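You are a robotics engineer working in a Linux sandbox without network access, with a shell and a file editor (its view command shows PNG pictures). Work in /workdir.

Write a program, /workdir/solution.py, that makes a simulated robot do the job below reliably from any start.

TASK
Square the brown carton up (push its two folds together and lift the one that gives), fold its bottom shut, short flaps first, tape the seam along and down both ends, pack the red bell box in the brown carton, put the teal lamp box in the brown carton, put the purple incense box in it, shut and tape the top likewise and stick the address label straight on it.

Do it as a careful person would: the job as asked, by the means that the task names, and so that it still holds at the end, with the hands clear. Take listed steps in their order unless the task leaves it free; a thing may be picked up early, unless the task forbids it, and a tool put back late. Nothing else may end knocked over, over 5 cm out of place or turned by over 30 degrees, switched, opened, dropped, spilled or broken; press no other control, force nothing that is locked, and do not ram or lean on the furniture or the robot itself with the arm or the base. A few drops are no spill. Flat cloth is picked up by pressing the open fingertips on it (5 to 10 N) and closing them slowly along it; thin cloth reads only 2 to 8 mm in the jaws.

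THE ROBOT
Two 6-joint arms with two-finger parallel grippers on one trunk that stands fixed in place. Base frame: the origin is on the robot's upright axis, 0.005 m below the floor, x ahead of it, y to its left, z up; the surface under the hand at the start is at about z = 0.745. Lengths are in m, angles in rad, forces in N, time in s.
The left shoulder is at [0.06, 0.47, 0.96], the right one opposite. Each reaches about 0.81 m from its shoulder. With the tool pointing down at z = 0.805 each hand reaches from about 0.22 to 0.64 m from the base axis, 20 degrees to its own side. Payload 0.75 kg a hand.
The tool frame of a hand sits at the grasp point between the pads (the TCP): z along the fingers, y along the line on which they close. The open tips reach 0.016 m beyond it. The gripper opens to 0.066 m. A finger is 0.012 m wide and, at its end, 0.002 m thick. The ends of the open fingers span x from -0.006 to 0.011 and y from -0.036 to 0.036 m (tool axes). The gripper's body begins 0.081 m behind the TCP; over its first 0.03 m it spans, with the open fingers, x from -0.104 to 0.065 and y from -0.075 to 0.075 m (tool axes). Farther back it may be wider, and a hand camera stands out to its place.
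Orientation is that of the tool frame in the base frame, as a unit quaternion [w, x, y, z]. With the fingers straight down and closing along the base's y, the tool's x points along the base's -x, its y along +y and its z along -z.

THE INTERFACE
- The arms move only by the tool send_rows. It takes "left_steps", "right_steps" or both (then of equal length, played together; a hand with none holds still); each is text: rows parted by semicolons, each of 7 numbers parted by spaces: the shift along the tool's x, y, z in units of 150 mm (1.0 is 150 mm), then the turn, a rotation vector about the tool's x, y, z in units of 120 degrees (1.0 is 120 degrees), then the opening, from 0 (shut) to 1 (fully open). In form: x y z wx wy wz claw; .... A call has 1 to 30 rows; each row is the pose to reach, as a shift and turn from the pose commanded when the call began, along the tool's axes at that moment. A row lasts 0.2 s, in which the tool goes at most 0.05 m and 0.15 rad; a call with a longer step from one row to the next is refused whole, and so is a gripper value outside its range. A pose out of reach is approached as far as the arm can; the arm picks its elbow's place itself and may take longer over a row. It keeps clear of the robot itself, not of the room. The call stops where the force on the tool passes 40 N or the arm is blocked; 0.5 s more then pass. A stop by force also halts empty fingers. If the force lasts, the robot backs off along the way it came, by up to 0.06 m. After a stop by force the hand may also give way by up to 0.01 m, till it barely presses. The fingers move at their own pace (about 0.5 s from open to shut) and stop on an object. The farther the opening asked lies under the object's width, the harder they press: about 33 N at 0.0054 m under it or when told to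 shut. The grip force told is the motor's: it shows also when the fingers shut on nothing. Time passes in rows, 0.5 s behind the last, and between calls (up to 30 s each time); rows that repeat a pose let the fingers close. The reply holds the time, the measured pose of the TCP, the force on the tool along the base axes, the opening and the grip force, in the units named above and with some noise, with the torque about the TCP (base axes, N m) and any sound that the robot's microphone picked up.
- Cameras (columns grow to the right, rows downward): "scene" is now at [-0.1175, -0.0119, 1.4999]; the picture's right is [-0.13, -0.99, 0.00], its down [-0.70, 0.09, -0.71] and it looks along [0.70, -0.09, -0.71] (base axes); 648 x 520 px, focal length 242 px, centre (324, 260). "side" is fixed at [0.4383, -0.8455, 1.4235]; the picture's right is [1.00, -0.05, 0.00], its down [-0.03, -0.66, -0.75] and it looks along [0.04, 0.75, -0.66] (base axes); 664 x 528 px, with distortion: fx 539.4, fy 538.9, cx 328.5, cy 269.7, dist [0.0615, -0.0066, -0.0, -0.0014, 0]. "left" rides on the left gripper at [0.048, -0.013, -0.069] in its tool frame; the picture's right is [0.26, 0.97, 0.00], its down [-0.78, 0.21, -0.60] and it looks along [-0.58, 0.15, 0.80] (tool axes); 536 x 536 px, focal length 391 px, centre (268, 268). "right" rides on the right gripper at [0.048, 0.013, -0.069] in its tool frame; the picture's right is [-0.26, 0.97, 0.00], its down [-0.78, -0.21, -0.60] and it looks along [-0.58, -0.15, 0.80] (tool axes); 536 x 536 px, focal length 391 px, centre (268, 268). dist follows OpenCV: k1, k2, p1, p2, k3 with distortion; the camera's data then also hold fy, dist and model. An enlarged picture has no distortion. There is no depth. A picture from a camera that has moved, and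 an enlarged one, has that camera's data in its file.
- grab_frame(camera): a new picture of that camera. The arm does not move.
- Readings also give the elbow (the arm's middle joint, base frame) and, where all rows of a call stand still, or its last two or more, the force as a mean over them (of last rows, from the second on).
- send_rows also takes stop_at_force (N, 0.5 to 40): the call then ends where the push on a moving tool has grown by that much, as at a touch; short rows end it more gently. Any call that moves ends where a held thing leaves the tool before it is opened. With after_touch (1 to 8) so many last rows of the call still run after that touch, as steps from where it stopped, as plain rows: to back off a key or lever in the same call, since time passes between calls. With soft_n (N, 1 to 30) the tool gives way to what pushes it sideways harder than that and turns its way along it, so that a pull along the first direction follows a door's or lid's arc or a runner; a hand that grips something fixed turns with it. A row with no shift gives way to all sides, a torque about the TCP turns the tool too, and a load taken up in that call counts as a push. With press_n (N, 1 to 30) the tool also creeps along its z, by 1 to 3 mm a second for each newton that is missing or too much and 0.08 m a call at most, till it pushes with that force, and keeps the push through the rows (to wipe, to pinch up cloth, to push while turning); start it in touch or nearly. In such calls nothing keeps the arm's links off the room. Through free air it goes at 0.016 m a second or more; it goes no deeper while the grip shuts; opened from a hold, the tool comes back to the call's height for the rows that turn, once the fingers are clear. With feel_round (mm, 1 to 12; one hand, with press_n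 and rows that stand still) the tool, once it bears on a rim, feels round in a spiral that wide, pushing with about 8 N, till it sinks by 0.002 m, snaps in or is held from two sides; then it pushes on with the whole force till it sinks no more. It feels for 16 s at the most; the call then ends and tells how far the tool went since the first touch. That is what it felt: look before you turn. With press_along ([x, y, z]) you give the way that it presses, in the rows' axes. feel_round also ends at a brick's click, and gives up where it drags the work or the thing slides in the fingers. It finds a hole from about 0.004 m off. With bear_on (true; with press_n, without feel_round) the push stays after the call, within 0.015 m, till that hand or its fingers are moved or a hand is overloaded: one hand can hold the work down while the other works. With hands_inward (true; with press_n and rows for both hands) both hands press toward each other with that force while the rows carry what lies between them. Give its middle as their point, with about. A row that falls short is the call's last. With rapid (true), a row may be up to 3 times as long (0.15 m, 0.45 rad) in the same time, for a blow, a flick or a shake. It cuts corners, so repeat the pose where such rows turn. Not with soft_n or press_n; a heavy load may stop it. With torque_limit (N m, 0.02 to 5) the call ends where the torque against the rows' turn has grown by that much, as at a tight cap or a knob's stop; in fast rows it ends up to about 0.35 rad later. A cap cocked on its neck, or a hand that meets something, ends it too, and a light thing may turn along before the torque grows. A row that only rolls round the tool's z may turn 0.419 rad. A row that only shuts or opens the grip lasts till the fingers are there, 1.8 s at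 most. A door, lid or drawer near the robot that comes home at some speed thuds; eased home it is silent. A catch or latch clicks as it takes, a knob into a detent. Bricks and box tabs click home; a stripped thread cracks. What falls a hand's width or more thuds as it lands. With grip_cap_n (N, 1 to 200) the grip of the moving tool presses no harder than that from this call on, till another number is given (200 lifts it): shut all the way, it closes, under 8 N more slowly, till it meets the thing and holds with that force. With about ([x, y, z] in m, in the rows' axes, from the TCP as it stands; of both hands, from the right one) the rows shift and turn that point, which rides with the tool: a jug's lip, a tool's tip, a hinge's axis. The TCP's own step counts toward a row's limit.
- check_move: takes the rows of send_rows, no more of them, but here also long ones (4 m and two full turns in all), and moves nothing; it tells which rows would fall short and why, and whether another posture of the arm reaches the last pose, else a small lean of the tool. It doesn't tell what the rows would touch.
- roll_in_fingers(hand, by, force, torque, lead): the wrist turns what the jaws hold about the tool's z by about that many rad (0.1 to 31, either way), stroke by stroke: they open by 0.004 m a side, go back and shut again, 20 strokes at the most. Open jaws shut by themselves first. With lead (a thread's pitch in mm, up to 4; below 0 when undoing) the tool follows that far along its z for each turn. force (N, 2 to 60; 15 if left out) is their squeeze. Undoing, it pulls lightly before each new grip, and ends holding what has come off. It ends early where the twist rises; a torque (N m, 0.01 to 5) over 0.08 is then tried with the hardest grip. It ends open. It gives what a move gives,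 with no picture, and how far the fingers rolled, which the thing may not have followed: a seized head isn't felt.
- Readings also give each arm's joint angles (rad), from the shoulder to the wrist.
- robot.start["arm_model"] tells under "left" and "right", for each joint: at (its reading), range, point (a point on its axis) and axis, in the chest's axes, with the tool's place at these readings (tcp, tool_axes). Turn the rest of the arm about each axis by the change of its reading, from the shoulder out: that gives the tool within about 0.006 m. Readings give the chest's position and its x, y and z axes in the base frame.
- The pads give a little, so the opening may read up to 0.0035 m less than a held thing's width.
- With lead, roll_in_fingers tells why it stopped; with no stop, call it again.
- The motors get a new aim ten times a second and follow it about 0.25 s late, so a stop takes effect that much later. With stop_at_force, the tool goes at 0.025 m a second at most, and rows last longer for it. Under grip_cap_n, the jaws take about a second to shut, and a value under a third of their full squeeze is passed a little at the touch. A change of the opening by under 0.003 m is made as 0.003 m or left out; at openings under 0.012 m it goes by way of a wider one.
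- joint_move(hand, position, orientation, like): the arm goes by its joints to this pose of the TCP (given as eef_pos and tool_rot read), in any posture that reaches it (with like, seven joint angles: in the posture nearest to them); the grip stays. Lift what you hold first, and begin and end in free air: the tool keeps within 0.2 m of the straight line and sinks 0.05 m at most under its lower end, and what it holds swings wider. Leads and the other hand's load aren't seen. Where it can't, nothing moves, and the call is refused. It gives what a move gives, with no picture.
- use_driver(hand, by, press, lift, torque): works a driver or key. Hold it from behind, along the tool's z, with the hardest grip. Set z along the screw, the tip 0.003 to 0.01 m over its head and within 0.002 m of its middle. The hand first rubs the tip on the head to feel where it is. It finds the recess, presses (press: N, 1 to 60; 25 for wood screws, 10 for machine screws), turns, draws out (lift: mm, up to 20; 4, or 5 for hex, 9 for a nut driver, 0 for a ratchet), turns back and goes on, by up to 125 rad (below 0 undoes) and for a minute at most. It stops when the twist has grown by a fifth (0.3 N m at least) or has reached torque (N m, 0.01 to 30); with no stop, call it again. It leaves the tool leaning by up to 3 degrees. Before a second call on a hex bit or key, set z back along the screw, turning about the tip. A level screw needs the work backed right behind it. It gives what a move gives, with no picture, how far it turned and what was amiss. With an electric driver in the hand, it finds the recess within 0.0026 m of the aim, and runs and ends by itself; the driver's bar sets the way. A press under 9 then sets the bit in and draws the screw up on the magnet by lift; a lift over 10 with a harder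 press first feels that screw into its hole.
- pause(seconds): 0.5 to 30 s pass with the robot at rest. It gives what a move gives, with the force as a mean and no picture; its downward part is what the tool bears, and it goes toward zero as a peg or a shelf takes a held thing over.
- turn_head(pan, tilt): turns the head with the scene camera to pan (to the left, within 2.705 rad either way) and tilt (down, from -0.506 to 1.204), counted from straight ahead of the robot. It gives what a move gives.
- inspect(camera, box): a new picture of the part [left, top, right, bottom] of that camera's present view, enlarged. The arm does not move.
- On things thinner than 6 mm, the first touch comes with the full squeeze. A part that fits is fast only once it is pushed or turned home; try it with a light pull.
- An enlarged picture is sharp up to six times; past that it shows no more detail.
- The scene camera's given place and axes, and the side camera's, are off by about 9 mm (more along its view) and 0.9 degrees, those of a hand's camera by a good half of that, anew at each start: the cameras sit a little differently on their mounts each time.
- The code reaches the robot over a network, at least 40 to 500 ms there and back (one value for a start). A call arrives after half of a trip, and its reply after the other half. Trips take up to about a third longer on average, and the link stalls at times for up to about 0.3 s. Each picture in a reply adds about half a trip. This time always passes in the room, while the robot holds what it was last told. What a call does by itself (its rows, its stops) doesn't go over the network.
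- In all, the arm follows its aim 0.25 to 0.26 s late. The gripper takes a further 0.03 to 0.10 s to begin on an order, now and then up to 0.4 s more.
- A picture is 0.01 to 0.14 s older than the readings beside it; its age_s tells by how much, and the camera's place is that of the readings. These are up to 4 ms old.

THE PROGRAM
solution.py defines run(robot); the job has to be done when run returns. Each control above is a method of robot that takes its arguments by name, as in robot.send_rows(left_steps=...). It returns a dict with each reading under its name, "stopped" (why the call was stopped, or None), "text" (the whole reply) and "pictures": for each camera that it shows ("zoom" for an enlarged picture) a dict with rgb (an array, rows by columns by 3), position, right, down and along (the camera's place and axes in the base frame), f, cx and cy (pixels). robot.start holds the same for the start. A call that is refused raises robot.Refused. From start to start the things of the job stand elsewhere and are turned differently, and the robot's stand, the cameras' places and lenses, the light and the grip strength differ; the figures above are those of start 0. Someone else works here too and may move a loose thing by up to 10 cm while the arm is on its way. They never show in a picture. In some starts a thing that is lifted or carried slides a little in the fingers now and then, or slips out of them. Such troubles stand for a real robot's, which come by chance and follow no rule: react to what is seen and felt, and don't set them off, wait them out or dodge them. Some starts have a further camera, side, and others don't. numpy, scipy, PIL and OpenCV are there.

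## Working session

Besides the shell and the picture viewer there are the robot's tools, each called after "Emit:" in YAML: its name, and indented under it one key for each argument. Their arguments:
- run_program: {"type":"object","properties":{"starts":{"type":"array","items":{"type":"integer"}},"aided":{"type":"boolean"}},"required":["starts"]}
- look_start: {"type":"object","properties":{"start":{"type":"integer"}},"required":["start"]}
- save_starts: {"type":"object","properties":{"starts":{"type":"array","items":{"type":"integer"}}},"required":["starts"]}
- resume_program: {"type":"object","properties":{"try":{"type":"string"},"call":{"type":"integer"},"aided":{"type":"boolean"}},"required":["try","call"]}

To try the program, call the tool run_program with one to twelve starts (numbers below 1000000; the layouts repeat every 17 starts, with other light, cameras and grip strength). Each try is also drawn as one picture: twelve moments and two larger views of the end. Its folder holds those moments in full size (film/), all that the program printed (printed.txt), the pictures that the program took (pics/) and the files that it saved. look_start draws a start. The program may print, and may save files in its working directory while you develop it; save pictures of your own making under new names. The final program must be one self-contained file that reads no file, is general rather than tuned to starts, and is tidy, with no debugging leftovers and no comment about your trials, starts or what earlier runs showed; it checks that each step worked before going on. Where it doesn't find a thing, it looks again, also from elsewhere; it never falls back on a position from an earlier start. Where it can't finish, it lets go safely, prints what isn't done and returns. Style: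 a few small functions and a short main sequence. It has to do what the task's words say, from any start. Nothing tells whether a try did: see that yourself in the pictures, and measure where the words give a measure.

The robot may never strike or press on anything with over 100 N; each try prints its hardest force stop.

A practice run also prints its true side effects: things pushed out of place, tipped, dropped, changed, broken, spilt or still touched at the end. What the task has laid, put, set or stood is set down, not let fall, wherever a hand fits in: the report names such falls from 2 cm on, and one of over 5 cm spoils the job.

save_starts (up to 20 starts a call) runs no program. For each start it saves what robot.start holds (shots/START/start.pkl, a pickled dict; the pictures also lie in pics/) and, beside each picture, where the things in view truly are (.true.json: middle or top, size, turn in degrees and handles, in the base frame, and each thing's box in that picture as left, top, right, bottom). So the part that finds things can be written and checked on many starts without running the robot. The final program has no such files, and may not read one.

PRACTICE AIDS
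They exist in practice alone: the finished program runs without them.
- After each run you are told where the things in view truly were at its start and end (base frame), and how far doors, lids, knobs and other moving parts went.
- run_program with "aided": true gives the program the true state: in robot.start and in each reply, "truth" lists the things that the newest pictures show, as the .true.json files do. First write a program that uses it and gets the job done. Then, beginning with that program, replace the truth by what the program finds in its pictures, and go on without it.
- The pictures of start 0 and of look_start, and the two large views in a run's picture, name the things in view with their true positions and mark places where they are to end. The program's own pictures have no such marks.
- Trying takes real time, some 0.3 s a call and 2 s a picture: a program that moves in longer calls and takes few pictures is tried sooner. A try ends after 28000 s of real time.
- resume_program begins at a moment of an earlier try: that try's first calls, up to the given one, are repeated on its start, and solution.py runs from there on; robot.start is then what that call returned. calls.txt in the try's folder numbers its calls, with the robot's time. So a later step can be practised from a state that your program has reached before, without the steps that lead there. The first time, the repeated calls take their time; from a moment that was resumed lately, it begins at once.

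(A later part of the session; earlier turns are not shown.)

```bash
cd /workdir && cat dev/sight.py
```

```text
from core import *

# ---------------------------------------------------------------- shapes of the things, as lists of blocks

# The carton: half its inner length and width, half a wall's height, a flap's length, the card.
LONG, WIDE, HALF, FLAP, CARD = 0.12, 0.085, 0.0507, 0.086, 0.0035
END, SIDE = LONG + CARD / 2, WIDE + CARD / 2
OPEN, SHUT, FOLDED = (0,) * 4, (90,) * 4, (90, None, 90, None)
# The order board's thickness, and the label's place on it.
BOARD, LABEL = 0.012, (0, -0.096, 0.087)
# In the gun's axes (from the middle of its handle: toward the roller, toward the roll, up as it lies).
ROLL, ROLLER, ROLLER_RADIUS = np.array([0.131, 0.0255, 0]), np.array([0.234, -0.033, 0]), 0.0125


class Item(NamedTuple):
    """A box to pack: its size and hue, its place along the carton and the hand's lean there."""
    name: str
    size: tuple
    hue: float
    slot: float
    lean: float


ITEMS = [Item("red bell box", (0.05, 0.05, 0.075), 358, -0.056, 24), Item("teal lamp box", (0.052, 0.052, 0.06), 180, 0.004, 24),
         Item("purple incense box", (0.13, 0.042, 0.036), 285, -0.032, -15)]


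def standing(place, length, width, height):
    return place.block((-length / 2, -width / 2, 0), (length / 2, width / 2, height))


def ring(place, radius):
    return [place.turned(Z, angle).block((-0.004, radius, 0), (0.004, radius, 0)) for angle in range(0, 360, 20)]


def carton_shape(top, angle=90, upper=OPEN, lower=OPEN):
    """top is the middle of the opening, angle that of the near left corner. Flaps count near, right, far, left."""
    blocks, slant = [], WIDE * rot(Z, angle) @ X
    for k, (middle, heading) in enumerate([(-slant, 0), (LONG * X, angle), (slant, 180), (-LONG * X, 180 + angle)]):
        wall = top.shifted(*middle[:2], -HALF, heading).shifted(0, -CARD / 2)
        half, hinge = (WIDE, HALF - 0.004) if k % 2 else (LONG, HALF)
        blocks.append(wall.block((-half, -CARD / 2, -hinge), (half, CARD / 2, hinge)))
        for end, fold in ((1, upper[k]), (-1, lower[k])):
            if fold is not None:
                flap = wall.shifted(0, 0, end * hinge).turned(X, end * (90 - fold))
                blocks.append(flap.block((0.003 - half, 0, -CARD / 2), (half - 0.003, FLAP + 0.001 * fold / 90, CARD / 2)))
    return blocks


def mouth(mat, angle):
    """The near opening of the carton that lies on its side. mat is the table under the lowest wall's middle."""
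    rise = WIDE * rot(Y, -angle) @ X
    return mat.shifted(rise[0], -HALF, CARD + rise[2]).turned(X, 90)


def lying_shape(mat, angle, lower=OPEN):
    return carton_shape(mouth(mat, angle), angle, OPEN, lower)


def flat_shape(mat):
    return lying_shape(mat, 2)


def item_shape(item, place, height):
    """An item that stands on the side which makes it most nearly this high."""
    height, *others = sorted(item.size, key=lambda side: abs(side - height))
    return [standing(place, max(others), min(others), height)]


def label_shape(label):
    return [standing(label, 0.076, 0.114, 0)]


def feeder_shape(label):
    return [*label_shape(label), standing(label.shifted(0, 0.026, -0.075), 0.118, 0.116, 0.074)]


def board_shape(board):
    return [standing(board, 0.2, 0.32, BOARD), *feeder_shape(board.shifted(*LABEL))]


def gun_shape(gun):
    face = gun.shifted(*ROLL + 0.024 * Z)
    return [gun.block((-0.058, -0.01, -0.015), (0.058, 0.01, 0.015)), *ring(face, 0.0542), *ring(face, 0.0382),
            *ring(gun.shifted(*ROLLER + 0.027 * Z), ROLLER_RADIUS)]


# ---------------------------------------------------------------- sight

class View(NamedTuple):
    """A picture with its camera: place (axes right, down, along), focal length and centre."""
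    place: Place
    f: float
    centre: np.ndarray
    rgb: np.ndarray
    heed: np.ndarray = np.float32(1)

    def pixels(self, points):
        seen = (points - self.place.p) @ self.place.R
        return self.centre + self.f * seen[..., :2] / np.maximum(seen[..., 2:], 0.01)

    def scale(self, point):
        """Pixels to a metre at a point."""
        return self.f / max((point - self.place.p) @ self.place.R[:, 2], 0.05)

    def slopes(self, blur):
        """The colours' change from pixel to pixel, across and down, as a share of the brightness there."""
        soft = cv2.GaussianBlur(self.rgb.astype(np.float32), (0, 0), blur)
        light = cv2.GaussianBlur(soft.sum(axis=2), (0, 0), 20)[..., None] + 40
        return [self.heed * slope / light for slope in np.gradient(soft, axis=(1, 0))]

    def only(self, hue):
        """This view without fine light print, in which only the edges of what has this hue count."""
        plain = cv2.morphologyEx(self.rgb, cv2.MORPH_OPEN, np.ones((7, 7)))
        hsv = cv2.cvtColor(cv2.blur(plain, (3, 3)).astype(np.float32), cv2.COLOR_RGB2HSV)
        mask = (np.abs((hsv[..., 0] - hue + 180) % 360 - 180) < (14 if hue > 340 else 40)) & (hsv[..., 1] > 0.35)
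        mask = cv2.medianBlur((mask & (hsv[..., 2] > 20)).astype(np.float32), 5)
        return self._replace(rgb=plain, heed=self.heed * cv2.dilate(mask, np.ones((21, 21)))[..., None])

    def beyond(self, point):
        """This view, in which only the edges count that show beyond a point's line across the robot's front."""
        normal = np.cross(point - self.place.p, Y) @ self.place.R
        side = (np.indices(self.rgb.shape[1::-1]).T - self.centre) @ normal[:2] + self.f * normal[2]
        return self._replace(heed=side[..., None] > 0)


def outline(view, blocks, hiders):
    """Points on the blocks' edges that the camera sees, with the edges' normals in the picture and their blocks."""
    spots = []
    for k, (_, _, half) in enumerate(blocks):
        for along, corner in itertools.product(range(3), [(0, 1, 1), (0, 1, -1), (0, -1, 1), (0, -1, -1)]):
            count = int(half[along] / 0.003)
            spots += [(k, along, *np.roll(np.r_[(2 * n + 1) / count - 1, corner[1:]], along) * half) for n in range(count)]
    spots = np.unique(spots, axis=0)
    owners, along, spots = spots[:, 0].astype(int), spots[:, 1].astype(int), spots[:, 2:]
    points = on_blocks(blocks, owners, spots)
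    middles, axes, halves = map(np.array, zip(*blocks, *hiders))
    inside = np.einsum("nbi,bij->nbj", points[:, None] - middles, axes)
    toward = np.einsum("ni,bij->nbj", view.place.p - points, axes) + 1e-9
    hull = np.sign(toward) * (halves - 0.0002)
    hidden = np.maximum(((-hull - inside) / toward).max(axis=2), 0) < np.minimum(((hull - inside) / toward).min(axis=2), 1)
    joined = (np.abs(inside) < halves + 0.0002).all(axis=2)[:, :len(blocks)].sum(axis=1) > 1
    pixels = view.pixels(points)
    normals = unit(view.pixels(points + 0.001 * axes[owners, :, along]) - pixels)[:, ::-1] * [1, -1]
    shown = ~hidden.any(axis=1) & ~joined & ((pixels > 3) & (pixels < np.array(view.rgb.shape[1::-1]) - 4)).all(axis=1)
    return owners[shown], spots[shown], normals[shown]


def on_blocks(blocks, owners, spots):
    middles, axes, _ = map(np.array, zip(*blocks))
    return middles[owners] + np.einsum("nij,nj->ni", axes[owners], spots)


class Edges:
    """The picture's edges next to a shape's outline, looked for about reach metres to both sides."""

    def __init__(self, view, blocks, hiders, reach):
        owners, spots, normals = outline(view, blocks, hiders)
        if len(spots) < 20:
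            raise Failed("a thing is hidden from the camera")
        points = on_blocks(blocks, owners, spots)
        steps = np.linspace(-2.5, 2.5, 101)
        self.width = max(reach * view.scale(points.mean(axis=0)), 1.0)
        lines = view.pixels(points)[:, None] + self.width * steps[:, None] * normals[:, None]
        across, down = (cv2.remap(slope, lines.astype(np.float32), None, cv2.INTER_CUBIC)
                        for slope in view.slopes(0.8 + self.width / 10))
        strength = norm(across * normals[:, None, :1] + down * normals[:, None, 1:])
        peaks = (strength > 0.003) & (strength >= np.roll(strength, 1, 1)) & (strength >= np.roll(strength, -1, 1))
        appeal = peaks * np.sqrt(strength) * np.exp(-steps ** 2 / 2) * (np.abs(steps) < 2.4)
        found = appeal.any(axis=1)
        self.sought, self.owners, self.spots, self.normals = len(spots), owners[found], spots[found], normals[found]
        self.pixels, self.strength = (values[found, appeal[found].argmax(axis=1)] for values in (lines, strength))

    def misfit(self, view, blocks):
        """How far each edge lies from the outline, in widths of the search."""
        off = view.pixels(on_blocks(blocks, self.owners, self.spots)) - self.pixels
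        return (off * self.normals).sum(axis=1) / self.width


def search(view, shape, guess, reach, yaw, forms):
    """The place and form, on a grid round a guess, at which a shape's outline meets most edges."""
    scale = view.scale(guess.p)
    across, down = view.slopes(max(1.0, 0.0012 * scale))
    spread = np.ones((1 + 2 * round(0.0015 * scale),) * 2)
    planes = np.array([np.pad(cv2.dilate(np.tanh(norm(across * np.cos(a) + down * np.sin(a)) * scale / 30), spread), 1)
                       for a in np.arange(8) * np.pi / 8])
    steps = np.arange(-reach, reach + 0.002, 0.004)
    shifts = np.array([(u, v, 0) for u in steps for v in steps])
    best = (-1, guess, forms[0])
    for form in forms:
        blocks = shape(guess, *form)
        owners, spots, normals = outline(view, blocks, [])
        some = slice(None, None, 1 + len(spots) // 250)
        points = (on_blocks(blocks, owners[some], spots[some]) - guess.p) @ guess.R
        angles = np.arctan2(normals[some, 1], normals[some, 0])
        for turned in np.linspace(-yaw, yaw, 3 + 2 * int(2.5 * yaw * norm(points).max())) if len(points) else []:
            pixels = view.pixels(guess.p + (points @ rot(Z, turned).T + shifts[:, None]) @ guess.R.T)
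            columns, rows = np.clip(pixels + 1.5, 0, np.array(planes.shape[:0:-1]) - 1).astype(int).T
            scores = planes[np.round((angles - np.radians(turned)) * 8 / np.pi).astype(int)[:, None] % 8, rows, columns].mean(axis=0)
            scores *= 1 if form is forms[0] else 0.93
            if scores.max() > best[0]:
                best = scores.max(), guess.shifted(*shifts[scores.argmax()], turned), form
    return best[1:]


def refine(view, shape, place, form, hiders, free):
    """Fit a shape's place, in the free ones of its six ways, and its form to the picture's edges."""
    def changed(x):
        return place.nudged(x[:len(free)] @ np.eye(6)[list(free)]), *(form + 100 * x[len(free):])

    x = np.zeros(len(free) + len(form))
    for reach in (0.006, 0.006, 0.003, 0.0015, 0.001) if len(free) > 3 else (0.003, 0.0015, 0.001):
        edges = Edges(view, shape(*changed(x)), hiders, reach)
        x = least_squares(lambda x: np.r_[edges.misfit(view, shape(*changed(x))), x], x, loss="cauchy", f_scale=0.5).x
    share = (np.abs(edges.misfit(view, shape(*changed(x)))) < 1) @ np.minimum(edges.strength / 0.012, 1) / edges.sought
    return changed(x), share, edges


class Worker(Body):
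    """The body with its cameras, and what it knows of how they sit on their mounts."""

    def __init__(self, robot):
        super().__init__(robot)
        self.mounts = {camera: np.zeros(6) for camera in ("scene", "left", "right")}
        self.recover([])
        self.call("turn_head", pan=-0.2, tilt=0.9)
        self.wide = self.take("grab_frame", camera="scene")
        self.lenses = {arm.name: self.take("grab_frame", camera=arm.name).place.within(arm.told) for arm in self.arms}

    def take(self, control, **arguments):
        """A picture with its camera's place as told."""
        picture, = self.call(control, **arguments)["pictures"].values()
        axes = Rotation.from_matrix(np.column_stack([picture["right"], picture["down"], picture["along"]])).as_matrix()
        return View(Place(np.array(picture["position"]), axes), picture["f"],
                    np.array([picture["cx"], picture["cy"]]) - 0.5, picture["rgb"])

    def lens(self, arm, q):
        """Where a hand's camera truly is at these readings of the joints."""
        return Place(*arm.chain(q + arm.offsets)[:2]) @ self.lenses[arm.name].nudged(self.mounts[arm.name])

    def corrected(self, view):
        return view._replace(place=self.wide.place.nudged(self.mounts["scene"]) @ view.place.within(self.wide.place))

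    def zoom(self, blocks, margin):
        """An enlarged picture of some blocks from the head, short of the platform's edge."""
        corners = [middle + axes @ ((half + margin) * signs) for middle, axes, half in blocks
                   for signs in itertools.product((-1, 1), repeat=3)]
        pixels, size = self.wide.pixels(np.array(corners)), np.array(self.wide.rgb.shape[1::-1])
        half = size / 2 * np.clip((np.ptp(pixels, axis=0) / size).max(), 0.15, 1)
        middle = np.clip((pixels.min(axis=0) + pixels.max(axis=0)) / 2, half, size - half)
        view = self.take("inspect", camera="scene", box=np.r_[middle - half, middle + half].astype(int).tolist())
        return self.corrected(view).beyond(BASE.at(0.183 if self.mounts["scene"].any() else 0.197, 0, 0.833))

    def peek(self, arm, blocks, _):
        """A picture from a hand's camera, which goes over the blocks for it if that hand is free."""
        before, free = arm.target, arm.grip > 0 and not arm.push.any()
        for q in self.viewpoints(arm, blocks[0][0], int(free)):
            self.swing(arm, q)
        view = self.take("grab_frame", camera=arm.name)._replace(place=self.lens(arm, arm.q))
        if free:
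            self.swing(arm, before)
        return view

    def viewpoints(self, arm, target, count):
        """Joint angles, far apart from each other, at which a hand's camera looks at a point."""
        chance, hand, found = np.random.default_rng(1), BASE.within(self.lenses[arm.name]), []
        for _ in range(500):
            sight = rot(Z, chance.uniform(0, 360)) @ rot(X, chance.uniform(0, 45)) @ -Z
            p, R = Place(target - chance.uniform(0.33, 0.44) * sight, frame(sight, X)).turned(Z, chance.uniform(0, 360)) @ hand
            q = arm.posture([Way(p, R, 1)])[None]
            if arm.room(p[None], R[None], q) > 0.02 and self.gaps(arm, q) > 0.06 and abs(q[0, 4]) > 0.3:
                found.append(q[0])
        chosen, weights = [arm.target], np.array([3, 3, 3, 1, 2, 0.7])
        for _ in range(min(count, len(found))):
            chosen.append(max(found, key=lambda q: norm(weights * (chosen - q)).min()))
        return sorted(chosen[1:], key=lambda q: q[5])

    def fit(self, view, shape, guess, reach, yaw, forms=((),), free=range(6)):
        """A shape's place and form near a guess, the share of its outline that the picture bears out, and the edges."""
        balls = [ball for arm in self.arms for centres, radii in [arm.balls(arm.q[None] + arm.offsets, loaded=False)]
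                 for ball in zip(centres[0], radii)]
        hiders = [block for name, block in self.blocks.items() if name in ("platform", "feeder", *ITEMS)]
        hiders += [(centre, np.eye(3), np.full(3, 0.8 * radius)) for centre, radius in balls
                   if (centre - view.place.p) @ view.place.R[:, 2] > 1.5 * radius]
        fit = refine(view, shape, *search(view, shape, guess, reach, yaw, forms), hiders, free)
        if len(free) == 3 and fit[1] < 0.85:
            with suppress(Failed):
                unmoved = refine(view, shape, guess, forms[0], hiders, free)
                doubt = 0.1 if norm(fit[0][0].p - guess.p) > 0.025 else 0
                fit = unmoved if unmoved[1] > max(0.55, fit[1] - doubt) else fit
        return fit

    def sees(self, shape, guess, reach, yaw):
        """Whether a shape is plainly to be seen at a place."""
        return not self.robot or self.fit(self.zoom(shape(guess), reach), shape, guess, reach, yaw, free=(0, 1, 5))[1] > 0.7

    def find(self, name, shape, guess, reach, yaw, forms=((),), hue=None, free=(0, 1, 5)):
        """A thing's place and form. Where it is not near the guess, look farther round, then from the hands."""
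        if not self.robot:
            return guess, *forms[0]
        blocks, fits = [block for form in forms for block in shape(guess, *form)], {0: None}
        for more, look in enumerate([self.zoom, self.zoom, partial(self.peek, self.right), partial(self.peek, self.left)]):
            reach, yaw = (max(reach, 0.12), max(yaw, 30)) if more else (reach, yaw)
            with suppress(Failed):
                view = look(blocks, 0.7 * reach)
                found, share, _ = self.fit(view.only(hue) if hue else view, shape, guess, reach, yaw, forms, free)
                fits[share] = found
            if max(fits) > (0.52 if more else 0.62):
                return fits[max(fits)]
        raise Failed(f"the {name} is not to be seen")


# ---------------------------------------------------------------- calibration

def fit_flat(body, view, mat):
    """The share and edges of the flat carton in a picture whose camera may be off, most of all along its view."""
    fits = [body.fit(view, flat_shape, mat.shifted(0, 0, height), 0.06, 9) for height in np.linspace(-0.04, 0.04, 9)]
    return max(fits, key=lambda fit: fit[1])[1:]


def sightings(body, arm, mat):
    """The flat carton's edges as a hand's camera sees them from several sides."""
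    for q in body.viewpoints(arm, mat.at(WIDE, 0), 9):
        body.swing(arm, q)
        view = body.take("grab_frame", camera=arm.name)
        with suppress(Failed):
            share, edges = fit_flat(body, view, mat)
            if share > 0.45:
                yield arm, arm.q, view, edges
    body.park(arm)


def calibrate(body, mat):
    """Find the arms' offsets, the cameras' mounts and the carton's place that make all its pictures agree."""
    overview = body.zoom(flat_shape(mat), 0.02)
    seen = [*sightings(body, body.right, mat), *sightings(body, body.left, mat)]
    body.check(len(seen) >= 14, "the hands' cameras do not see the carton")
    spreads = np.array([[0.01, 0.01, 0.01, 0.05, 0.05, 0.05]] * 2 + [[0.005, 0.005, 0.001] * 2]
                       + [[0.005] * 3 + [0.006] * 3] * 2 + [[0.008] * 3 + [0.012] * 3, [1, 1, 1, 0, 0, 1]])

    def adopt(x):
        body.left.offsets, body.right.offsets, stands, *mounts, change = x.reshape(-1, 6) * spreads
        body.left.stand, body.right.stand = stands.reshape(2, 3)
        body.mounts = dict(zip(("left", "right", "scene"), mounts))
        views = [view._replace(place=body.lens(arm, q)) for arm, q, view, _ in seen]
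        return views + [body.corrected(overview)], flat_shape(mat.nudged(change))

    def misfits(x):
        views, blocks = adopt(x)
        return np.concatenate([found.misfit(view, blocks) for found, view in zip(edges, views)])

    x, edges = np.zeros(spreads.size), [found for *_, found in seen + [fit_flat(body, overview, mat)]]
    for slack, reach in [(20, None), (3, None), (0.5, 0.002), (0.5, 0.001), (0.5, None)]:
        x = least_squares(lambda x: np.r_[slack * np.arctan(misfits(x) / slack), 2 * x], x, ftol=1e-4).x
        views, blocks = adopt(x)
        edges = [Edges(view, blocks, [], reach) for view in views] if reach else edges
    body.check(np.median(np.abs(misfits(x))) < 0.6 and np.abs(x).max() < 5, "the cameras disagree about the carton")
    for arm in body.arms:
        arm.halt()
        body.settle(arm)
    return mat.nudged(x[-6:] * spreads[-1])
```

```bash
cd /workdir && cat dev/stages.py
```

```text
from sight import *

# ---------------------------------------------------------------- the table

def find_item(body, item, guess, reach=0.11):
    """An item's place and height."""
    heights = [(height,) for height in dict.fromkeys(item.size[::-1]) if height < 0.1]
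    return body.find(item.name, partial(item_shape, item), guess, reach, 45 if item.size[0] == item.size[1] else 75, heights, item.hue)


def find_gun(body, guess):
    return body.find("tape gun", gun_shape, guess, 0.11, 30)


def find_lying(body, guess, angles):
    body.mat, angle = body.find("lying carton", partial(lying_shape, lower=body.lower), guess, 0.1, 12, [(angle,) for angle in angles])
    body.angle = max(angle, 2)
    body.work = lying_shape(body.mat, body.angle, body.lower)
    return body.mat, body.angle


def find_standing(body, guess, upper, angles=(90,)):
    body.top, body.angle = body.find("standing carton", partial(carton_shape, upper=upper, lower=body.lower), guess, 0.03, 9,
                                     [(angle,) for angle in angles])
    body.work = carton_shape(body.top, body.angle, upper, body.lower)
    return body.top


def find_folding(body, guess):
    def shape(top, near, far):
        return carton_shape(top, body.angle, (near, None, far, None), body.lower)

    body.top, *folds = body.find("standing carton", shape, guess, 0.03, 9, [(40, 46), (33, 46), (52, 52), (90, 90)])
    body.work = shape(body.top, *folds)
    return body.top


def approach(find, found, hover):
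    """Bring the hands over a thing, and again if it has been moved meanwhile. Gives the thing and what hover chose."""
    for _ in range(4):
        chosen = hover(*found)
        before, found = found[0], find(found[0])
        if norm(found[0].p - before.p) < 0.008 and norm(found[0].u - before.u) < 0.07:
            return found, chosen
    raise Failed("a thing does not stay where it is")


def survey(body):
    """Find the things on the table, and calibrate the arms and cameras on the flat carton."""
    body.blocks["table"] = BASE.block((0.2, -1, 0), (1.2, 1, 0.86))
    for arm in body.arms:
        body.park(arm)
    lamp, _ = find_item(body, ITEMS[1], Place(np.array([0.5, 0.05, 0.745 + BOARD]), rot(Z, -90)), 0.25)
    board, = body.find("order board", board_shape, lamp.shifted(-0.05, -0.044, -BOARD), 0.05, 12, free=(0, 1, 2, 5))
    mat, = body.find("flat carton", flat_shape, board.shifted(0.275, -0.035), 0.11, 30)
    body.blocks["beyond"] = board.block((0.1, 0.36, 0), (0.7, 0.6, 0.35))
    body.mat, body.angle, body.lower = calibrate(body, mat), 2, OPEN
    find_order(body, Place(np.r_[board.p[:2], body.mat.p[2]], board.R))
    body.gun, = find_gun(body, body.board.shifted(body.mat.within(board).p[0] + 0.43, -0.11, BOARD + 0.028, 90))
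    body.blocks.update(table=body.board.block((-0.5, -0.2, -0.5), (1, 0.6, -0.011)), **gun_blocks(body.gun))
    body.work = flat_shape(body.mat)


def find_order(body, guess):
    """Find the order board with the label feeder and the items on it."""
    body.forget("feeder", *ITEMS)
    body.board, = body.find("order board", board_shape, guess, 0.05, 6)
    body.blocks.update(board=board_shape(body.board)[0], feeder=body.board.block((-0.06, -0.155, 0), (0.06, -0.011, 0.087)))
    for item in ITEMS:
        body.blocks[item], = item_shape(item, *find_item(body, item, body.board.shifted(0, 0.08, BOARD)))


def gun_blocks(gun):
    return {"gun": gun.block((-0.06, -0.045, -0.04), (0.247, 0.025, 0.029)), "roll": gun.block((0.078, 0, -0.04), (0.184, 0.08, 0.029))}


def has_room(body, top, angle=90):
    """Whether the carton would stand on the table between the two boards."""
    corners = np.array([top.at(u + v * np.cos(np.radians(angle)), v) for u in (-END, END) for v in (-SIDE, SIDE)])
    u, v, _ = ((corners - body.board.p) @ body.board.R).T
    return 0.108 < u.min() and u.max() < body.gun.within(body.board).p[0] - 0.112 and v.min() > -0.22 and corners[:, 0].min() > 0.2


def spots(body, height):
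    """Places for the standing carton's opening, slantwise before the robot, where both hands reach round it best."""
    for u, v, heading in sorted(itertools.product((0.27, 0.295, 0.32), (-0.09, -0.065, -0.04, -0.01), (-68, -64, -72, -60, -76)),
                                key=lambda spot: spot[0] + abs(spot[1] + 0.06) + abs(spot[2] + 67) / 200):
        spot = Place(body.board.at(u, v, height), rot(Z, heading))
        if has_room(body, spot):
            yield spot


# ---------------------------------------------------------------- squaring and turning the carton

def slide_flat(body, goal):
    """Both hands press their fingertips on the flat carton and slide it to a goal."""
    def pressing(mat, height, force, pull=0):
        return [tips(mat.at(u, 0, top + height), R, 0.2, SLOW, pull * unit(goal.at(u, 0) - body.mat.at(u, 0, 0.003)) - force * Z)
                for u, top, R in [(-0.07, 0.006, aimed(rot(Z, -65) @ X, 58)), (0.19, 0.011, aimed(-goal.u, 85))]]

    for _ in range(3):
        if norm(goal.p - body.mat.p) > 0.005 or norm(goal.u - body.mat.u) > 0.03:
            ways = [pressing(body.mat, 0.05, 0), pressing(body.mat, 0, 6), pressing(goal, 0, 6, 3), pressing(goal, 0.05, 0)]
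            body.enter_both(ways)
            body.together(ways)
            find_lying(body, goal, [2, body.angle])
    body.check(norm(goal.at(0.29, 0) - body.mat.at(0.29, 0)) < 0.02, "the flat carton does not slide")


def at_folds(mat, stance, angle, force=0.0, gap=0.0):
    """The left hand stands on the table, a corner of its rear fingertip level with the low fold's crease. The right leads the other."""
    (_, travel, least_lean, last_tilt), fresh = stance, np.interp(angle, (12, 36), (1, 0))
    lean, tilt = max(least_lean, np.interp(angle, (5, 25, 45), (16, 38, 54))), last_tilt + fresh * (15 - last_tilt)
    back = max(0.001, 0.041 + (CARD - 0.0515 * np.cos(np.radians(angle))) / np.sin(np.radians(angle)))
    crease = mat.at(np.interp(angle, (8, 45), (0, travel)) + max(0, back - 0.04) - LONG, -0.02, CARD)
    corner = crease + 2 * LONG * mat.u + rot(mat.v, -angle) @ (2 * WIDE * mat.u - CARD * Z)
    below = rot(mat.v, -max(angle, 100)) @ mat.u * np.interp(angle, (20, 80, 110), (0.004, 0.007, 0.02))
    stop = rot(mat.v, -lean) @ rot(mat.u, tilt) @ frame(-Z, -mat.u) @ rot(Z, 12 * fresh)
    brace = np.interp(force, (5, 30), (0, 30)) * mat.u - min(0.3 * force, 3) * Z
    return (tips(crease - (back + 0.45 * gap) * mat.u - 0.0015 * Z, stop, 1, 0.004, brace, finger=1),
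            tips(corner - below + (0.0045 + gap) * mat.u, aimed(-mat.u, 90), 0.7, 0.004, -force * mat.u))


def push_open(body, stance, force):
    """Push the folds together and lead the one that gives up and over, since the card springs half way back."""
    def hover(mat, angle):
        for arm, *ways in list(zip(body.arms, *[at_folds(mat, stance, later, 0, 0.01) for later in np.linspace(angle, 55, 5)]))[::-1]:
            body.enter(arm, [ways[0].moved(0.04 * Z), *ways])

    def lead(*angles):
        """How much farther apart than they should the fingers are afterwards."""
        forces = np.interp(angles, (0, 2, 4, 8, 20, 36, 60), (5, 0.8 * force, force, force, 0.85 * force, 10, 3))
        body.together(at_folds(mat, stance, max(later, angle), push) for later, push in zip(angles, forces))
        passed.extend(angles)
        return (body.right.lag - body.left.lag) @ mat.u

    slide_flat(body, stance[0])
    (mat, angle), _ = approach(lambda guess: find_lying(body, guess, [body.angle]), (body.mat, body.angle), hover)
    body.together([at_folds(mat, stance, angle, 0, 0.01)])
    mat, passed = mat.shifted(body.left.lag @ mat.u - 0.0045, 0), []
    for angles in [(0, 2, 4, 8), (14,), (20,), (28,), (36,)]:
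        apart = lead(*angles)
        if apart > 0.013:
            body.together([at_folds(mat, stance, max(angle, 2), 2) for angle in passed[::-1]] + [at_folds(mat, stance, 5, 0, 0.01)])
        if abs(apart) > 0.013:
            break
    else:
        lead(*range(45, 130, 7))
        body.wait(12)
        body.go(body.right, *[body.right.goal.moved(u * mat.u + 0.04 * Z, SLOW) for u in (0.08, 0.16)])


def flat_places(body):
    """Places near by where the flat carton can rise: off the tape roll and out from under the robot's platform."""
    for mat in (body.mat, Place(body.mat.p, body.board.R)):
        free = min(mat.shifted(LONG + 2 * WIDE, v).within(body.gun).p[1] - gap for v, gap in [(-0.137, 0.1), (0, 0.127), (0.137, 0.1)])
        for shift in dict.fromkeys(np.minimum([0, 0.01, 0.02, 0.03, 0.045, 0.07, 0.1, -0.02, -0.04, -0.06], free)):
            yield mat.shifted(shift, max(0, *[0.19 - mat.at(shift + u, -0.137)[0] for u in (-0.1, 0.33)]))


def square(body):
    for force in (15, 19, 15, 19, 23, 23):
        with suppress(Failed):
            body.best(partial(push_open, force=force), itertools.product(flat_places(body), (0.1, 0.08, 0.06), (16, 23), (0, 15, -15)))
        body.together([[arm.goal.moved(0.08 * Z - 0.004 * arm.side * body.mat.u, STEADY) for arm in body.arms]])
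        body.park(body.left)
        body.park(body.right)
        find_lying(body, body.mat.shifted(0.07, 0), (80, 2, 15, 25, 40, 55, 65, 72, 88))
        if body.angle > 55:
            return
    raise Failed("the carton does not open")


def stand_up(body, plan):
    """Pinch the lying carton's upper wall over its flap, and stand the carton on its far end."""
    (goal, offset, sidle), arm, lying = plan, body.right, mouth(body.mat, body.angle)

    def on_wall(top, grip, sidle=min(sidle, 0), pitch=0):
        return tips(top.at(offset, WIDE * np.sin(np.radians(body.angle)) + CARD / 2, -0.009),
                    rot(top.u, -pitch) @ rot(top.v, -sidle) @ frame(-top.R[:, 2], -top.v), grip, SLOW)

    ahead, near, stood = on_wall(lying, 1, sidle, 8), on_wall(lying, 1, min(sidle, 14), 8), on_wall(goal, 0)
    lifted, over = on_wall(lying, 0).moved(0.04 * Z, SLOW), stood.moved(0.03 * Z, STEADY)
    middle = Way(*[part[0] for part in between(lifted, over, 2)[:2]], 0).moved(0.07 * Z, STEADY)
    ways = [ahead.moved(-0.12 * ahead.R[:, 2]), near.moved(-0.03 * near.R[:, 2], STEADY), on_wall(lying, 1), lifted,
            middle, over, stood, Way(stood.p - 0.115 * stood.R[:, 2] - 0.015 * goal.v, rot(goal.u, 15) @ stood.R, 1, STEADY)]
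    body.visit(arm, ways)
    body.work = carton_shape(goal, body.angle, OPEN, body.lower)
    body.park(arm)
    find_standing(body, goal, OPEN, body.angle + np.array([0, -6, 6, 12]))


def stand_at(body, goal):
    find_lying(body, body.mat, body.angle + np.array([0, -6, 6]))
    body.best(stand_up, itertools.product([goal], (0, 0.05, -0.05), (14, 28, -15, 38, -30)))


def shear(body, spot, peak=150):
    """Pull the long flaps past each other and back, so that the standing carton rests square at a spot."""
    def on_flaps(top, angle, grip, height=0.0):
        far = WIDE * rot(Z, angle) @ X + [-0.07, CARD / 2, 0]
        return [tips(top.at(*arm.side * far[:2], FLAP - 0.016 + height), aimed(arm.side * top.u, 46 - 4 * arm.side), grip, SLOW) for arm in body.arms]

    def skewed(angles):
        return [on_flaps(spot.shifted(-WIDE * np.cos(np.radians(angle)), 0), angle, 0) for angle in angles]

    there = [on_flaps(body.top, body.angle, 0.5, 0.045), on_flaps(body.top, body.angle, 0.5), *skewed(np.linspace(90, peak, 7))]
    body.enter_both(there)
    body.together(there)
    body.wait(10)
    body.together([*skewed(np.linspace(peak, 90, 7)), on_flaps(spot, 90, 0.4, 0.05)])
    find_standing(body, spot, OPEN, (90, 84, 96))


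def set_square(body):
    """Stand the opened carton bottom up where both hands can work on it, with square corners."""
    def stand_by(body, spot):
        goals = [spot.shifted(shift, 0) for shift in (-0.02, -0.01, 0, 0.01, 0.02, 0.03)]
        stand_at(body, next((goal for goal in goals if has_room(body, goal, body.angle)), goals[-1]))

    def work_at(double, spot):
        double.spot = spot
        stand_by(double, spot)
        shear(double, spot)
        seal(double)

    spot = body.spot = body.choose(work_at, spots(body, 2 * HALF + FLAP))
    body.insist(body.right, stand_by, spot)
    for attempt in range(3):
        shear(body, spot, np.clip(135 + 1.5 * (90 - body.angle) + 10 * attempt, 0, 155) if body.angle < 88 else 88)
        if abs(body.angle - 89.5) < 2.5:
            return
    raise Failed("the carton does not stay square")


def push_home(body, arm, touch):
    """Push the carton to the spot where both hands can work on it."""
    body.visit(arm, [touch(body.top, 0.02), touch(body.top, 0.005), touch(body.spot, 0.001), touch(body.spot, 0.04)])


def tip_over(body, mat):
    """Clamp the carton between its ends and lay it on its far side, so that its open end faces the robot."""
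    top = body.top

    def clamp(pivot, angle, gap, force):
        return (tips(pivot.at(-END - 0.002 - gap, 0), aimed(pivot.u, 22), 0, SLOW, force * pivot.u),
                tips(pivot.at(END + 0.002 + gap, 0), rot(pivot.u, -angle) @ aimed(-pivot.u, 10), 1, SLOW, -force * pivot.u))

    first, last = top.shifted(0, -0.05, -HALF), mat.shifted(0, 0, SIDE + 0.051)
    change = last.within(first)
    ways = [clamp(first.shifted(0, 0, 0.08), 0, 0.03, 0), clamp(first, 0, 0.015, 0), clamp(first, 0, 0, 0), clamp(first, 0, 0, 12)]
    for share in np.linspace(0, 1, 7):
        pivot = first.nudged(share * np.r_[change.p, rotvec(change.R)]).shifted(0, 0, 0.015 + 0.057 * np.sin(np.pi * share))
        ways.append(clamp(pivot, 90 * share, 0, 12))
    ways += [clamp(last, 90, 0, 12), clamp(last, 90, 0.02, 0), clamp(last.shifted(0, 0, 0.1), 90, 0.03, 0)]
    body.enter_both(ways)
    body.together(ways)
    body.mat, body.angle, body.lower, body.work = mat, 90, SHUT, lying_shape(mat, 90, SHUT)
    body.park(body.left)


def turn_upright(body):
    """Turn the carton over and stand it to the right of the spot where it will be shut."""
    def work_at(double, spot):
        double.top, double.lower, double.spot = spot.shifted(ASIDE, 0), SHUT, spot
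        double.park(double.right)
        for step in (pack, seal, stick_label):
            step(double)

    def turn_by(body, mat):
        tip_over(body, mat)
        body.insist(body.right, stand_at, body.spot.shifted(ASIDE, 0))

    find_order(body, body.board)
    body.spot = body.choose(work_at, (spot for spot in spots(body, 2 * HALF + CARD / 2) if has_room(body, spot.shifted(ASIDE, 0))))
    body.best(turn_by, [body.board.shifted(u, v, 0, yaw) for v, u, yaw in itertools.product((0, -0.04, 0.04), (0.32, 0.28), (10, 0, 20))])


# ---------------------------------------------------------------- flaps

def fold_short(body, top):
    """Push both short flaps down against each other. The left hand stays on its flap."""
    ways = {}
    for arm in body.arms:
        inward = arm.side * top.u
        ways[arm] = [tips(top.at(-arm.side * END, 0, -0.004) + rot(arm.side * top.v, angle) @ (radius * Z - gap * inward),
                          aimed(inward, pitch), 1, SLOW)
                     for angle, radius, gap, pitch in [(0, 0.075, 0.03, 40), (0, 0.068, 0.004, 40), (20, 0.068, 0.004, 45),
< truncated lines 289-394 >
...  body.go(arm, arm.goal.moved(0.06 * Z, SLOW), arm.goal.moved(0.2 * Z, STEADY))
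        carry(arm, held_gun(25))

    def hover(gun):
        body.blocks.update(gun_blocks(gun))
        twist = body.choose(lambda double, twist: lift(double, gun, twist), TWISTS)
        body.enter(body.right, [on_handle(gun, twist, 0.8).moved(height * Z) for height in (0.06, 0)])
        return twist

    (gun,), twist = approach(partial(find_gun, body), [body.gun], hover)
    if norm(gun.p - body.gun.p) > 0.03:
        body.gun = gun
    lift(body, gun, twist)


def show_gun(body, pitch=-22):
    body.enter(body.right, [tips(np.r_[body.top.at(0.25, 0)[:2], 1.15], aimed(body.top.v, pitch), 0)])


def take_gun(body):
    """Take the gun by its handle and let it swing in a light grip till it hangs nose down."""
    arm = body.right
    body.insist(arm, lift_gun)
    show_gun(body, -33)
    for squeeze in (26, 20, 15, 12, 9.5, 200):
        body.send({arm: [arm.aim] * 4}, grip_cap_n=squeeze)
    carry(arm, held_gun(-14))


def find_held_gun(body):
    arm = body.right
    show_gun(body)
    body.check(arm.width > 0.012, "the tape gun is not in the hand")
    side, = body.find("tape gun in the hand", lambda side: gun_shape(side.turned(X, -90)), (arm.pose @ arm.gun).turned(X, 90), 0.02, 20)
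    carry(arm, side.turned(X, -90).within(arm.pose))
    arm.held = arm.width / JAWS


def pried(arm):
    """By how many degrees a wall twists the gun, which shows in how far it pries the jaws apart."""
    return np.interp(arm.width - arm.held * JAWS, (0, 0.003, 0.01), (0, 10.5, 28))


def swung_gun(arm, swing):
    return arm.gun.shifted(0.038, 0, 0, -pried(arm) * np.trunc(swing / 60)).shifted(-0.038, 0)


def rolling(body, tilt, u, height, swing, pace, push=(0, 0)):
    """The roller in the seam's plane, with the gun's nose swung toward the carton's right end."""
    top, gun = body.top, swung_gun(body.right, swing)
    R = rot(top.u, -tilt) @ rot(top.v, -swing) @ frame(-top.v, top.u) @ gun.R.T
    return Way(top.at(u, 0, height + CARD / 2) - R @ gun.at(*ROLLER), R, 0, pace, push[0] * top.u + push[1] * Z)


def roll(body, *rows, tilt=0):
    """Lead the roller, and count how often tape is heard to come off the roll."""
    before = body.heard.count("rip")
    body.go(body.right, *[rolling(body, tilt, *row) for row in rows])
    return body.heard.count("rip") - before if body.robot else np.inf


def tape_right_half(body, tilt):
    """Press the roller on the right end till the tape takes, which may shift the carton, and roll up and on to the middle."""
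    arm, swing = body.right, -66 if body.lower == SHUT else -72
    forces = np.array([7.5, 10, 14]) * np.interp(arm.squeeze, (20, 30), (0.72, 1))
    roll(body, (0.22, 0.04, -20, FAST), (WALL + 0.02, -0.04, swing, STEADY), (WALL + 0.002, -0.04, swing, SLOW), tilt=tilt)
    for rips, *row in [(1, -0.04, swing, SLOW), (2, -0.002, -74, 0.0025)]:
        for force in forces:
            roll(body, (WALL, *row, (-force, 0)), tilt=tilt)
            if len(body.heard) >= rips:
                break
    body.top = body.top.shifted(min(0, (arm.pose @ swung_gun(arm, swing)).shifted(*ROLLER).within(body.top).p[0] - WALL), 0)
    roll(body, (WALL, 0.012, -73, 0.0025, (-4, 0)), (WALL + 0.005, 0.036, -60, SLOW), tilt=tilt)
    rips = len(body.heard) + roll(body, (0.11, 0.026, -8, STEADY))
    return rips >= 2 and roll(body, *[(u, ROLLER_RADIUS, -8, 0.0025, (0, -9)) for u in (0.11, 0)]) >= 4


def tape_left_end(body, stance):
    """The left hand presses on the far flap while the roller bites into the left end till the tape takes, and goes down."""
    (tilt, u, yaw, pitch), top = stance, body.top
    press = tips(top.at(u, 0.066, 0.004), aimed(rot(Z, -yaw) @ top.u, pitch) @ rot(Z, -30), 0, SLOW, -17 * Z)
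    above = press.moved(0.03 * Z + 0.01 * (top.v - top.u))
    roll(body, (-END, 0.024, 0, SLOW))
    roll(body, (-WALL, 0.026, 35, STEADY), (-WALL - 0.008, 0.008, 56, STEADY), tilt=tilt)
    body.visit(body.left, [above, press])
    bite, stuck = 0.003, 0
    for depth in (0.007, 0.035):
        whole, bite = "snap" not in body.heard, bite + 0.002
        for _ in range(14):
            if roll(body, (bite - WALL, -depth, 67 + 150 * bite, 0.002), tilt=tilt):
                stuck += whole
                break
            bite += 0.003 if pried(body.right) < 2.5 else 0.0005
    roll(body, (-WALL - 0.004, -depth, 66, 0.002), tilt=tilt)
    body.go(body.left, above)
    body.park(body.left)
    return stuck == 2


def tear_off(body):
    """The stretched arm cannot lift the gun: its wrist tears the tape and swings the weight inward, before shoulder and elbow follow."""
    arm = body.right
    turns = [(0, 0, 0, 0, 0), (30, 0, 0, 0, 0), (30, -45, 0, 0, -1), (30, -60, -8, -2, 4), (20, -60, -8, -7, 4),
             (10, -60, -8, -15, 6), (5, -45, -4, -28, 8), (0, -30, 0, -27, 20)]
    tilt, yaw, *joints = np.radians(np.vstack([np.linspace(a, b, 13) for a, b in zip(turns, turns[1:])])).T
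    wrist = arm.chain(arm.target + np.transpose(joints) @ np.eye(6)[:3])[4]
    R = turn(np.outer(yaw, Z)) @ turn(np.outer(tilt, body.top.u)) @ arm.goal.R
    body.turn_joints(arm, np.clip(arm.angles(wrist + HAND * R[..., 2], R, arm.target), LOWEST + 0.04, HIGHEST - 0.04))
    roll(body, (0.1, 0.13, 0, STEADY))


def tape_left_half(body):
    body.go(body.left, body.left.goal.moved(0.04 * Z - 0.03 * body.top.u))
    body.park(body.left)
    rips = roll(body, (-0.106, ROLLER_RADIUS, -8, 0.0025, (0, -9)))
    ended = body.best(tape_left_end, itertools.product((0, -6, 6, -12, 12), (-0.07, -0.085), (35, 43, 27), (38, 30)))
    tear_off(body)
    return rips >= 4 and ended


def lay_tape(body):
    """Lay one unbroken strip up the right end, along the seam and down the left end, while the left hand holds the flaps."""
    for _ in range(5):
        find_held_gun(body)
        if abs(slid(body.right)) > 0.012:
            for step in (return_gun, take_gun, find_held_gun):
                step(body)
        find_standing(body, body.top, FOLDED)
        body.heard = []
        if body.best(tape_right_half, (0, 4, 8, 12), 0.002) and tape_left_half(body):
            return
        body.together([[arm.goal.moved(0.06 * Z, STEADY) for arm in body.arms]])
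        show_gun(body)
        hold_shut(body)
    raise Failed("the tape does not take")


def lower_gun(body, twist):
    arm, grasp = body.right, on_handle(body.gun.shifted(0.005 - slid(body.right), 0), twist, 0)
    hanging = arm.load
    carry(arm, held_gun(25))
    arm.load = np.vstack([hanging, arm.load])
    body.enter(arm, [grasp.moved(0.2 * Z), grasp])
    arm.load = np.zeros((0, 4))
    body.go(arm, grasp.moved(0.08 * Z, STEADY), grasp.moved(0.003 * Z, SLOW))
    arm.weight = 0.0
    body.go(arm, grasp._replace(grip=0.8).moved(0.1 * Z, STEADY))


def return_gun(body):
    """Lay the gun back on its board, and draw it into its place if it has come down beside it."""
    def draw(body, twist):
        grasp, home = on_handle(gun, twist, 0.8), on_handle(body.gun, twist, 0.8)
        body.visit(body.right, [grasp.moved(0.1 * Z), grasp, home._replace(grip=0), home.moved(0.1 * Z, STEADY)])

    body.best(lower_gun, TWISTS)
    gun, = find_gun(body, body.gun)
    if max(norm(gun.at(u, 0) - body.gun.at(u, 0)) for u in (0, 0.2)) > 0.025:
        body.best(draw, TWISTS)
        gun, = find_gun(body, body.gun)
    body.blocks.update(gun_blocks(gun))
    find_standing(body, body.top, FOLDED)


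def seal(body):
    for step in (fold_flaps, take_gun, lay_tape, return_gun):
        step(body)


# ---------------------------------------------------------------- packing

ASIDE = 0.13


def draw_near(body, place):
    """The left hand hooks behind one end of a long item that lies out of reach, and turns it toward itself."""
    def draw(body, stance):
        hook = tips(place.at(-0.033, 0.04, 0.016), rot(Z, stance[0]) @ aimed(place.u, stance[1]), 0, SLOW)
        drawn = hook.moved(-0.052 * place.v, SLOW)
        body.visit(body.left, [hook.moved(0.05 * Z), hook, drawn, drawn.moved(0.06 * Z + 0.01 * place.v, STEADY)])

    body.best(draw, [(40, 60), (55, 60), (55, 50), (70, 50), (70, 40), (70, 30)])


def pick(body, arm, item, found, grasps, further):
    """Take an item by the best of some grasps (rise, quarter turn, pitch) and go on through further waypoints."""
    def plan(found, grasp):
        (place, height), (rise, quarter, pitch) = found, grasp
        length, width, _ = 2 * item_shape(item, *found)[0][2]
        bite = 0.85 * height - 0.011 + rise
        held = place.shifted(0, 0, bite, quarter * (length == width))
        way = tips(held.p, aimed(arm.side * held.u, pitch), min(1, (width + 0.014) / JAWS), SLOW)
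        return [way.moved(0.05 * Z), way, *further(way._replace(grip=0), bite, pitch, height)]

    def hover(*found):
        grasp = body.choose(lambda double, grasp: double.visit(getattr(double, arm.name), plan(found, grasp)), grasps, 0.004)
        body.enter(arm, plan(found, grasp))
        return grasp

    found, grasp = approach(partial(find_item, body, item), found, hover)
    ways = plan(found, grasp)
    body.go(arm, *ways[:2])
    body.open(arm, 0, 12)
    for carrying in ([], [way for way in ways if not way.grip]):
        body.go(arm, *carrying)
        if body.robot and arm.width < 0.03:
            grasps.remove(grasp)
            raise Failed(f"the {item.name} is not in the hand")
    body.go(arm, *[way for way in ways[2:] if way.grip])


def pass_on(body, item, guess, grasps):
    """The left hand brings an item from the board to where the right hand reaches it."""
    def further(grasp, bite, pitch, _):
        down = tips(relay.at(0, 0, bite), aimed(relay.u, pitch), 0, SLOW)
        return [grasp.moved(0.09 * Z, STEADY), down.moved(0.1 * Z, STEADY), down, down._replace(grip=1).moved(0.06 * Z, STEADY)]

    relay, (place, height) = relay_place(body), find_item(body, item, guess)
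    if item.size[0] > JAWS and body.left.reach(place.p, aimed(place.u, 55)) > FARTHEST - 0.004:
        draw_near(body, place)
        place, height = find_item(body, item, guess)
    pick(body, body.left, item, (place, height), grasps, further)
    body.park(body.left)


def put_in(body, item):
    """The right hand sets an item down in the carton, leaning so that the item comes to stand near a long wall."""
    top = body.top

    def further(grasp, bite, pitch, height):
        R = rot(top.u, item.lean) @ aimed(-top.u, pitch)
        down = tips(top.at(item.slot, 0.104 * R[:, 2] @ top.v + 0.004 * np.sign(item.lean), bite + 0.017 - 2 * HALF), R, 0, SLOW)
        free = down._replace(grip=min(1, (2 * item_shape(item, top, height)[0][2][1] + 0.009) / JAWS))
        return [grasp.moved(0.21 * Z, STEADY), down.moved(0.2 * Z, STEADY), down.moved(0.04 * Z, STEADY), down,
                free.moved(0.05 * Z, SLOW), free.moved(0.17 * Z, STEADY)]

    pick(body, body.right, item, find_item(body, item, relay_place(body)), [(0, 0, pitch) for pitch in (66, 70, 62)], further)
    body.park(body.right)


def relay_place(body):
    return body.top.shifted(-0.235, 0, body.board.p[2] - body.top.p[2])


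def pack(body):
    def at_right_end(top, gap):
        return tips(top.at(END + gap, 0, -0.014), aimed(rot(Z, body.angle - 90) @ -top.u, 38), 1, SLOW)

    for item in ITEMS:
        middle, axes, half = body.blocks.pop(item)
        quarters = (0, 90) if item.size[0] == item.size[1] else (0,)
        grasps = list(itertools.product((0, 0.007), quarters, (60, 68, 50, 42, 35)))
        body.insist(body.left, pass_on, item, Place(middle - half[2] * Z, axes), grasps)
        body.insist(body.right, put_in, item)
        find_standing(body, body.top, OPEN)
    push_home(body, body.right, at_right_end)
    find_standing(body, body.spot, OPEN)


# ---------------------------------------------------------------- label

def on_label(point, direction, pitch, grip=0):
    return tips(point, aimed(direction, pitch) @ rot(Z, 90), grip, SLOW)


def peel_label(body, flap):
    """The left hand peels the label off the feeder by its free end and lays its other end on a flap."""
    label, = body.find("address label", feeder_shape, body.board.shifted(*LABEL), 0.05, 15)
    grasp, held = (on_label(label.at(0, -0.044), label.v, 50, grip) for grip in (0.4, 0))
    ways = [grasp.moved(0.04 * (Z - label.v)), grasp.moved(-0.025 * label.v, SLOW), grasp]
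    ways += [held.moved(up * Z + ahead * label.v, 0.004) for up, ahead in [(0.02, 0), (0.05, 0.01), (0.08, 0.025), (0.15, 0.05)]]
    ways += [on_label(flap.at(u, 0, height), flap.u, 40) for u, height in [(-0.015, 0.13), (-0.015, 0.08), (-0.037, 0.045), (-0.05, 0.022)]]
    body.visit(body.left, ways)


def dab_label(body, flap):
    """The right hand dabs the label down from its far end on, and the left lets go half way."""
    left, right = body.arms
    dabs = [tips(flap.at(u, 0), aimed(-flap.u, 60), 0.5, SLOW, -8 * Z) for u in np.linspace(0.048, -0.048, 7)]
    ways = [way for dab in dabs for way in (dab.moved(0.015 * Z, STEADY), dab, dab.moved(0.015 * Z, STEADY))]
    body.enter(right, [ways[0].moved(0.04 * Z), *ways])
    body.go(right, *ways[:8])
    body.open(left, 0.15)
    body.go(left, left.goal.moved(-0.03 * flap.u, 0.004), left.goal.moved(0.06 * (Z - flap.u)))
    body.park(left)
    body.go(right, *ways[8:], ways[-1].moved(0.05 * Z))
    body.park(right)


def stick_label(body):
    """Stick the label along the near flap, beside the seam."""
    flap = body.top.shifted(0, -SIDE / 2, 0.002)
    for _ in range(3):
        body.insist(body.left, peel_label, flap)
        dab_label(body, flap)
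        if body.sees(label_shape, flap.turned(Z, 90), 0.03, 5):
            return
        body.check(body.sees(label_shape, body.board.shifted(*LABEL), 0.03, 15), "the label does not lie straight on its flap")
    raise Failed("the label stays on its feeder")


# ---------------------------------------------------------------- the job

JOB = [("find the things", survey), ("open the carton", square), ("square it up", set_square), ("shut and tape its bottom", seal),
       ("turn it over", turn_upright), ("pack the three boxes", pack), ("shut and tape its top", seal), ("stick the label on", stick_label)]


def let_go(body):
    """Put back what the hands hold and draw them clear."""
    with suppress(Failed, body.robot.Refused):
        if body.right.weight:
            body.best(lower_gun, TWISTS)
    for arm in body.arms:
        with suppress(Failed, body.robot.Refused):
            body.withdraw(arm)


def run(robot):
    body = Worker(robot)
    for done, (_, step) in enumerate(JOB):
        try:
            step(body)
        except (Failed, robot.Refused) as trouble:
            let_go(body)
            print(f"Stopped: {trouble}. Not done: {', '.join(name for name, _ in JOB[done:])}.")
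            return
    print("The carton is packed, taped and labelled.")
```

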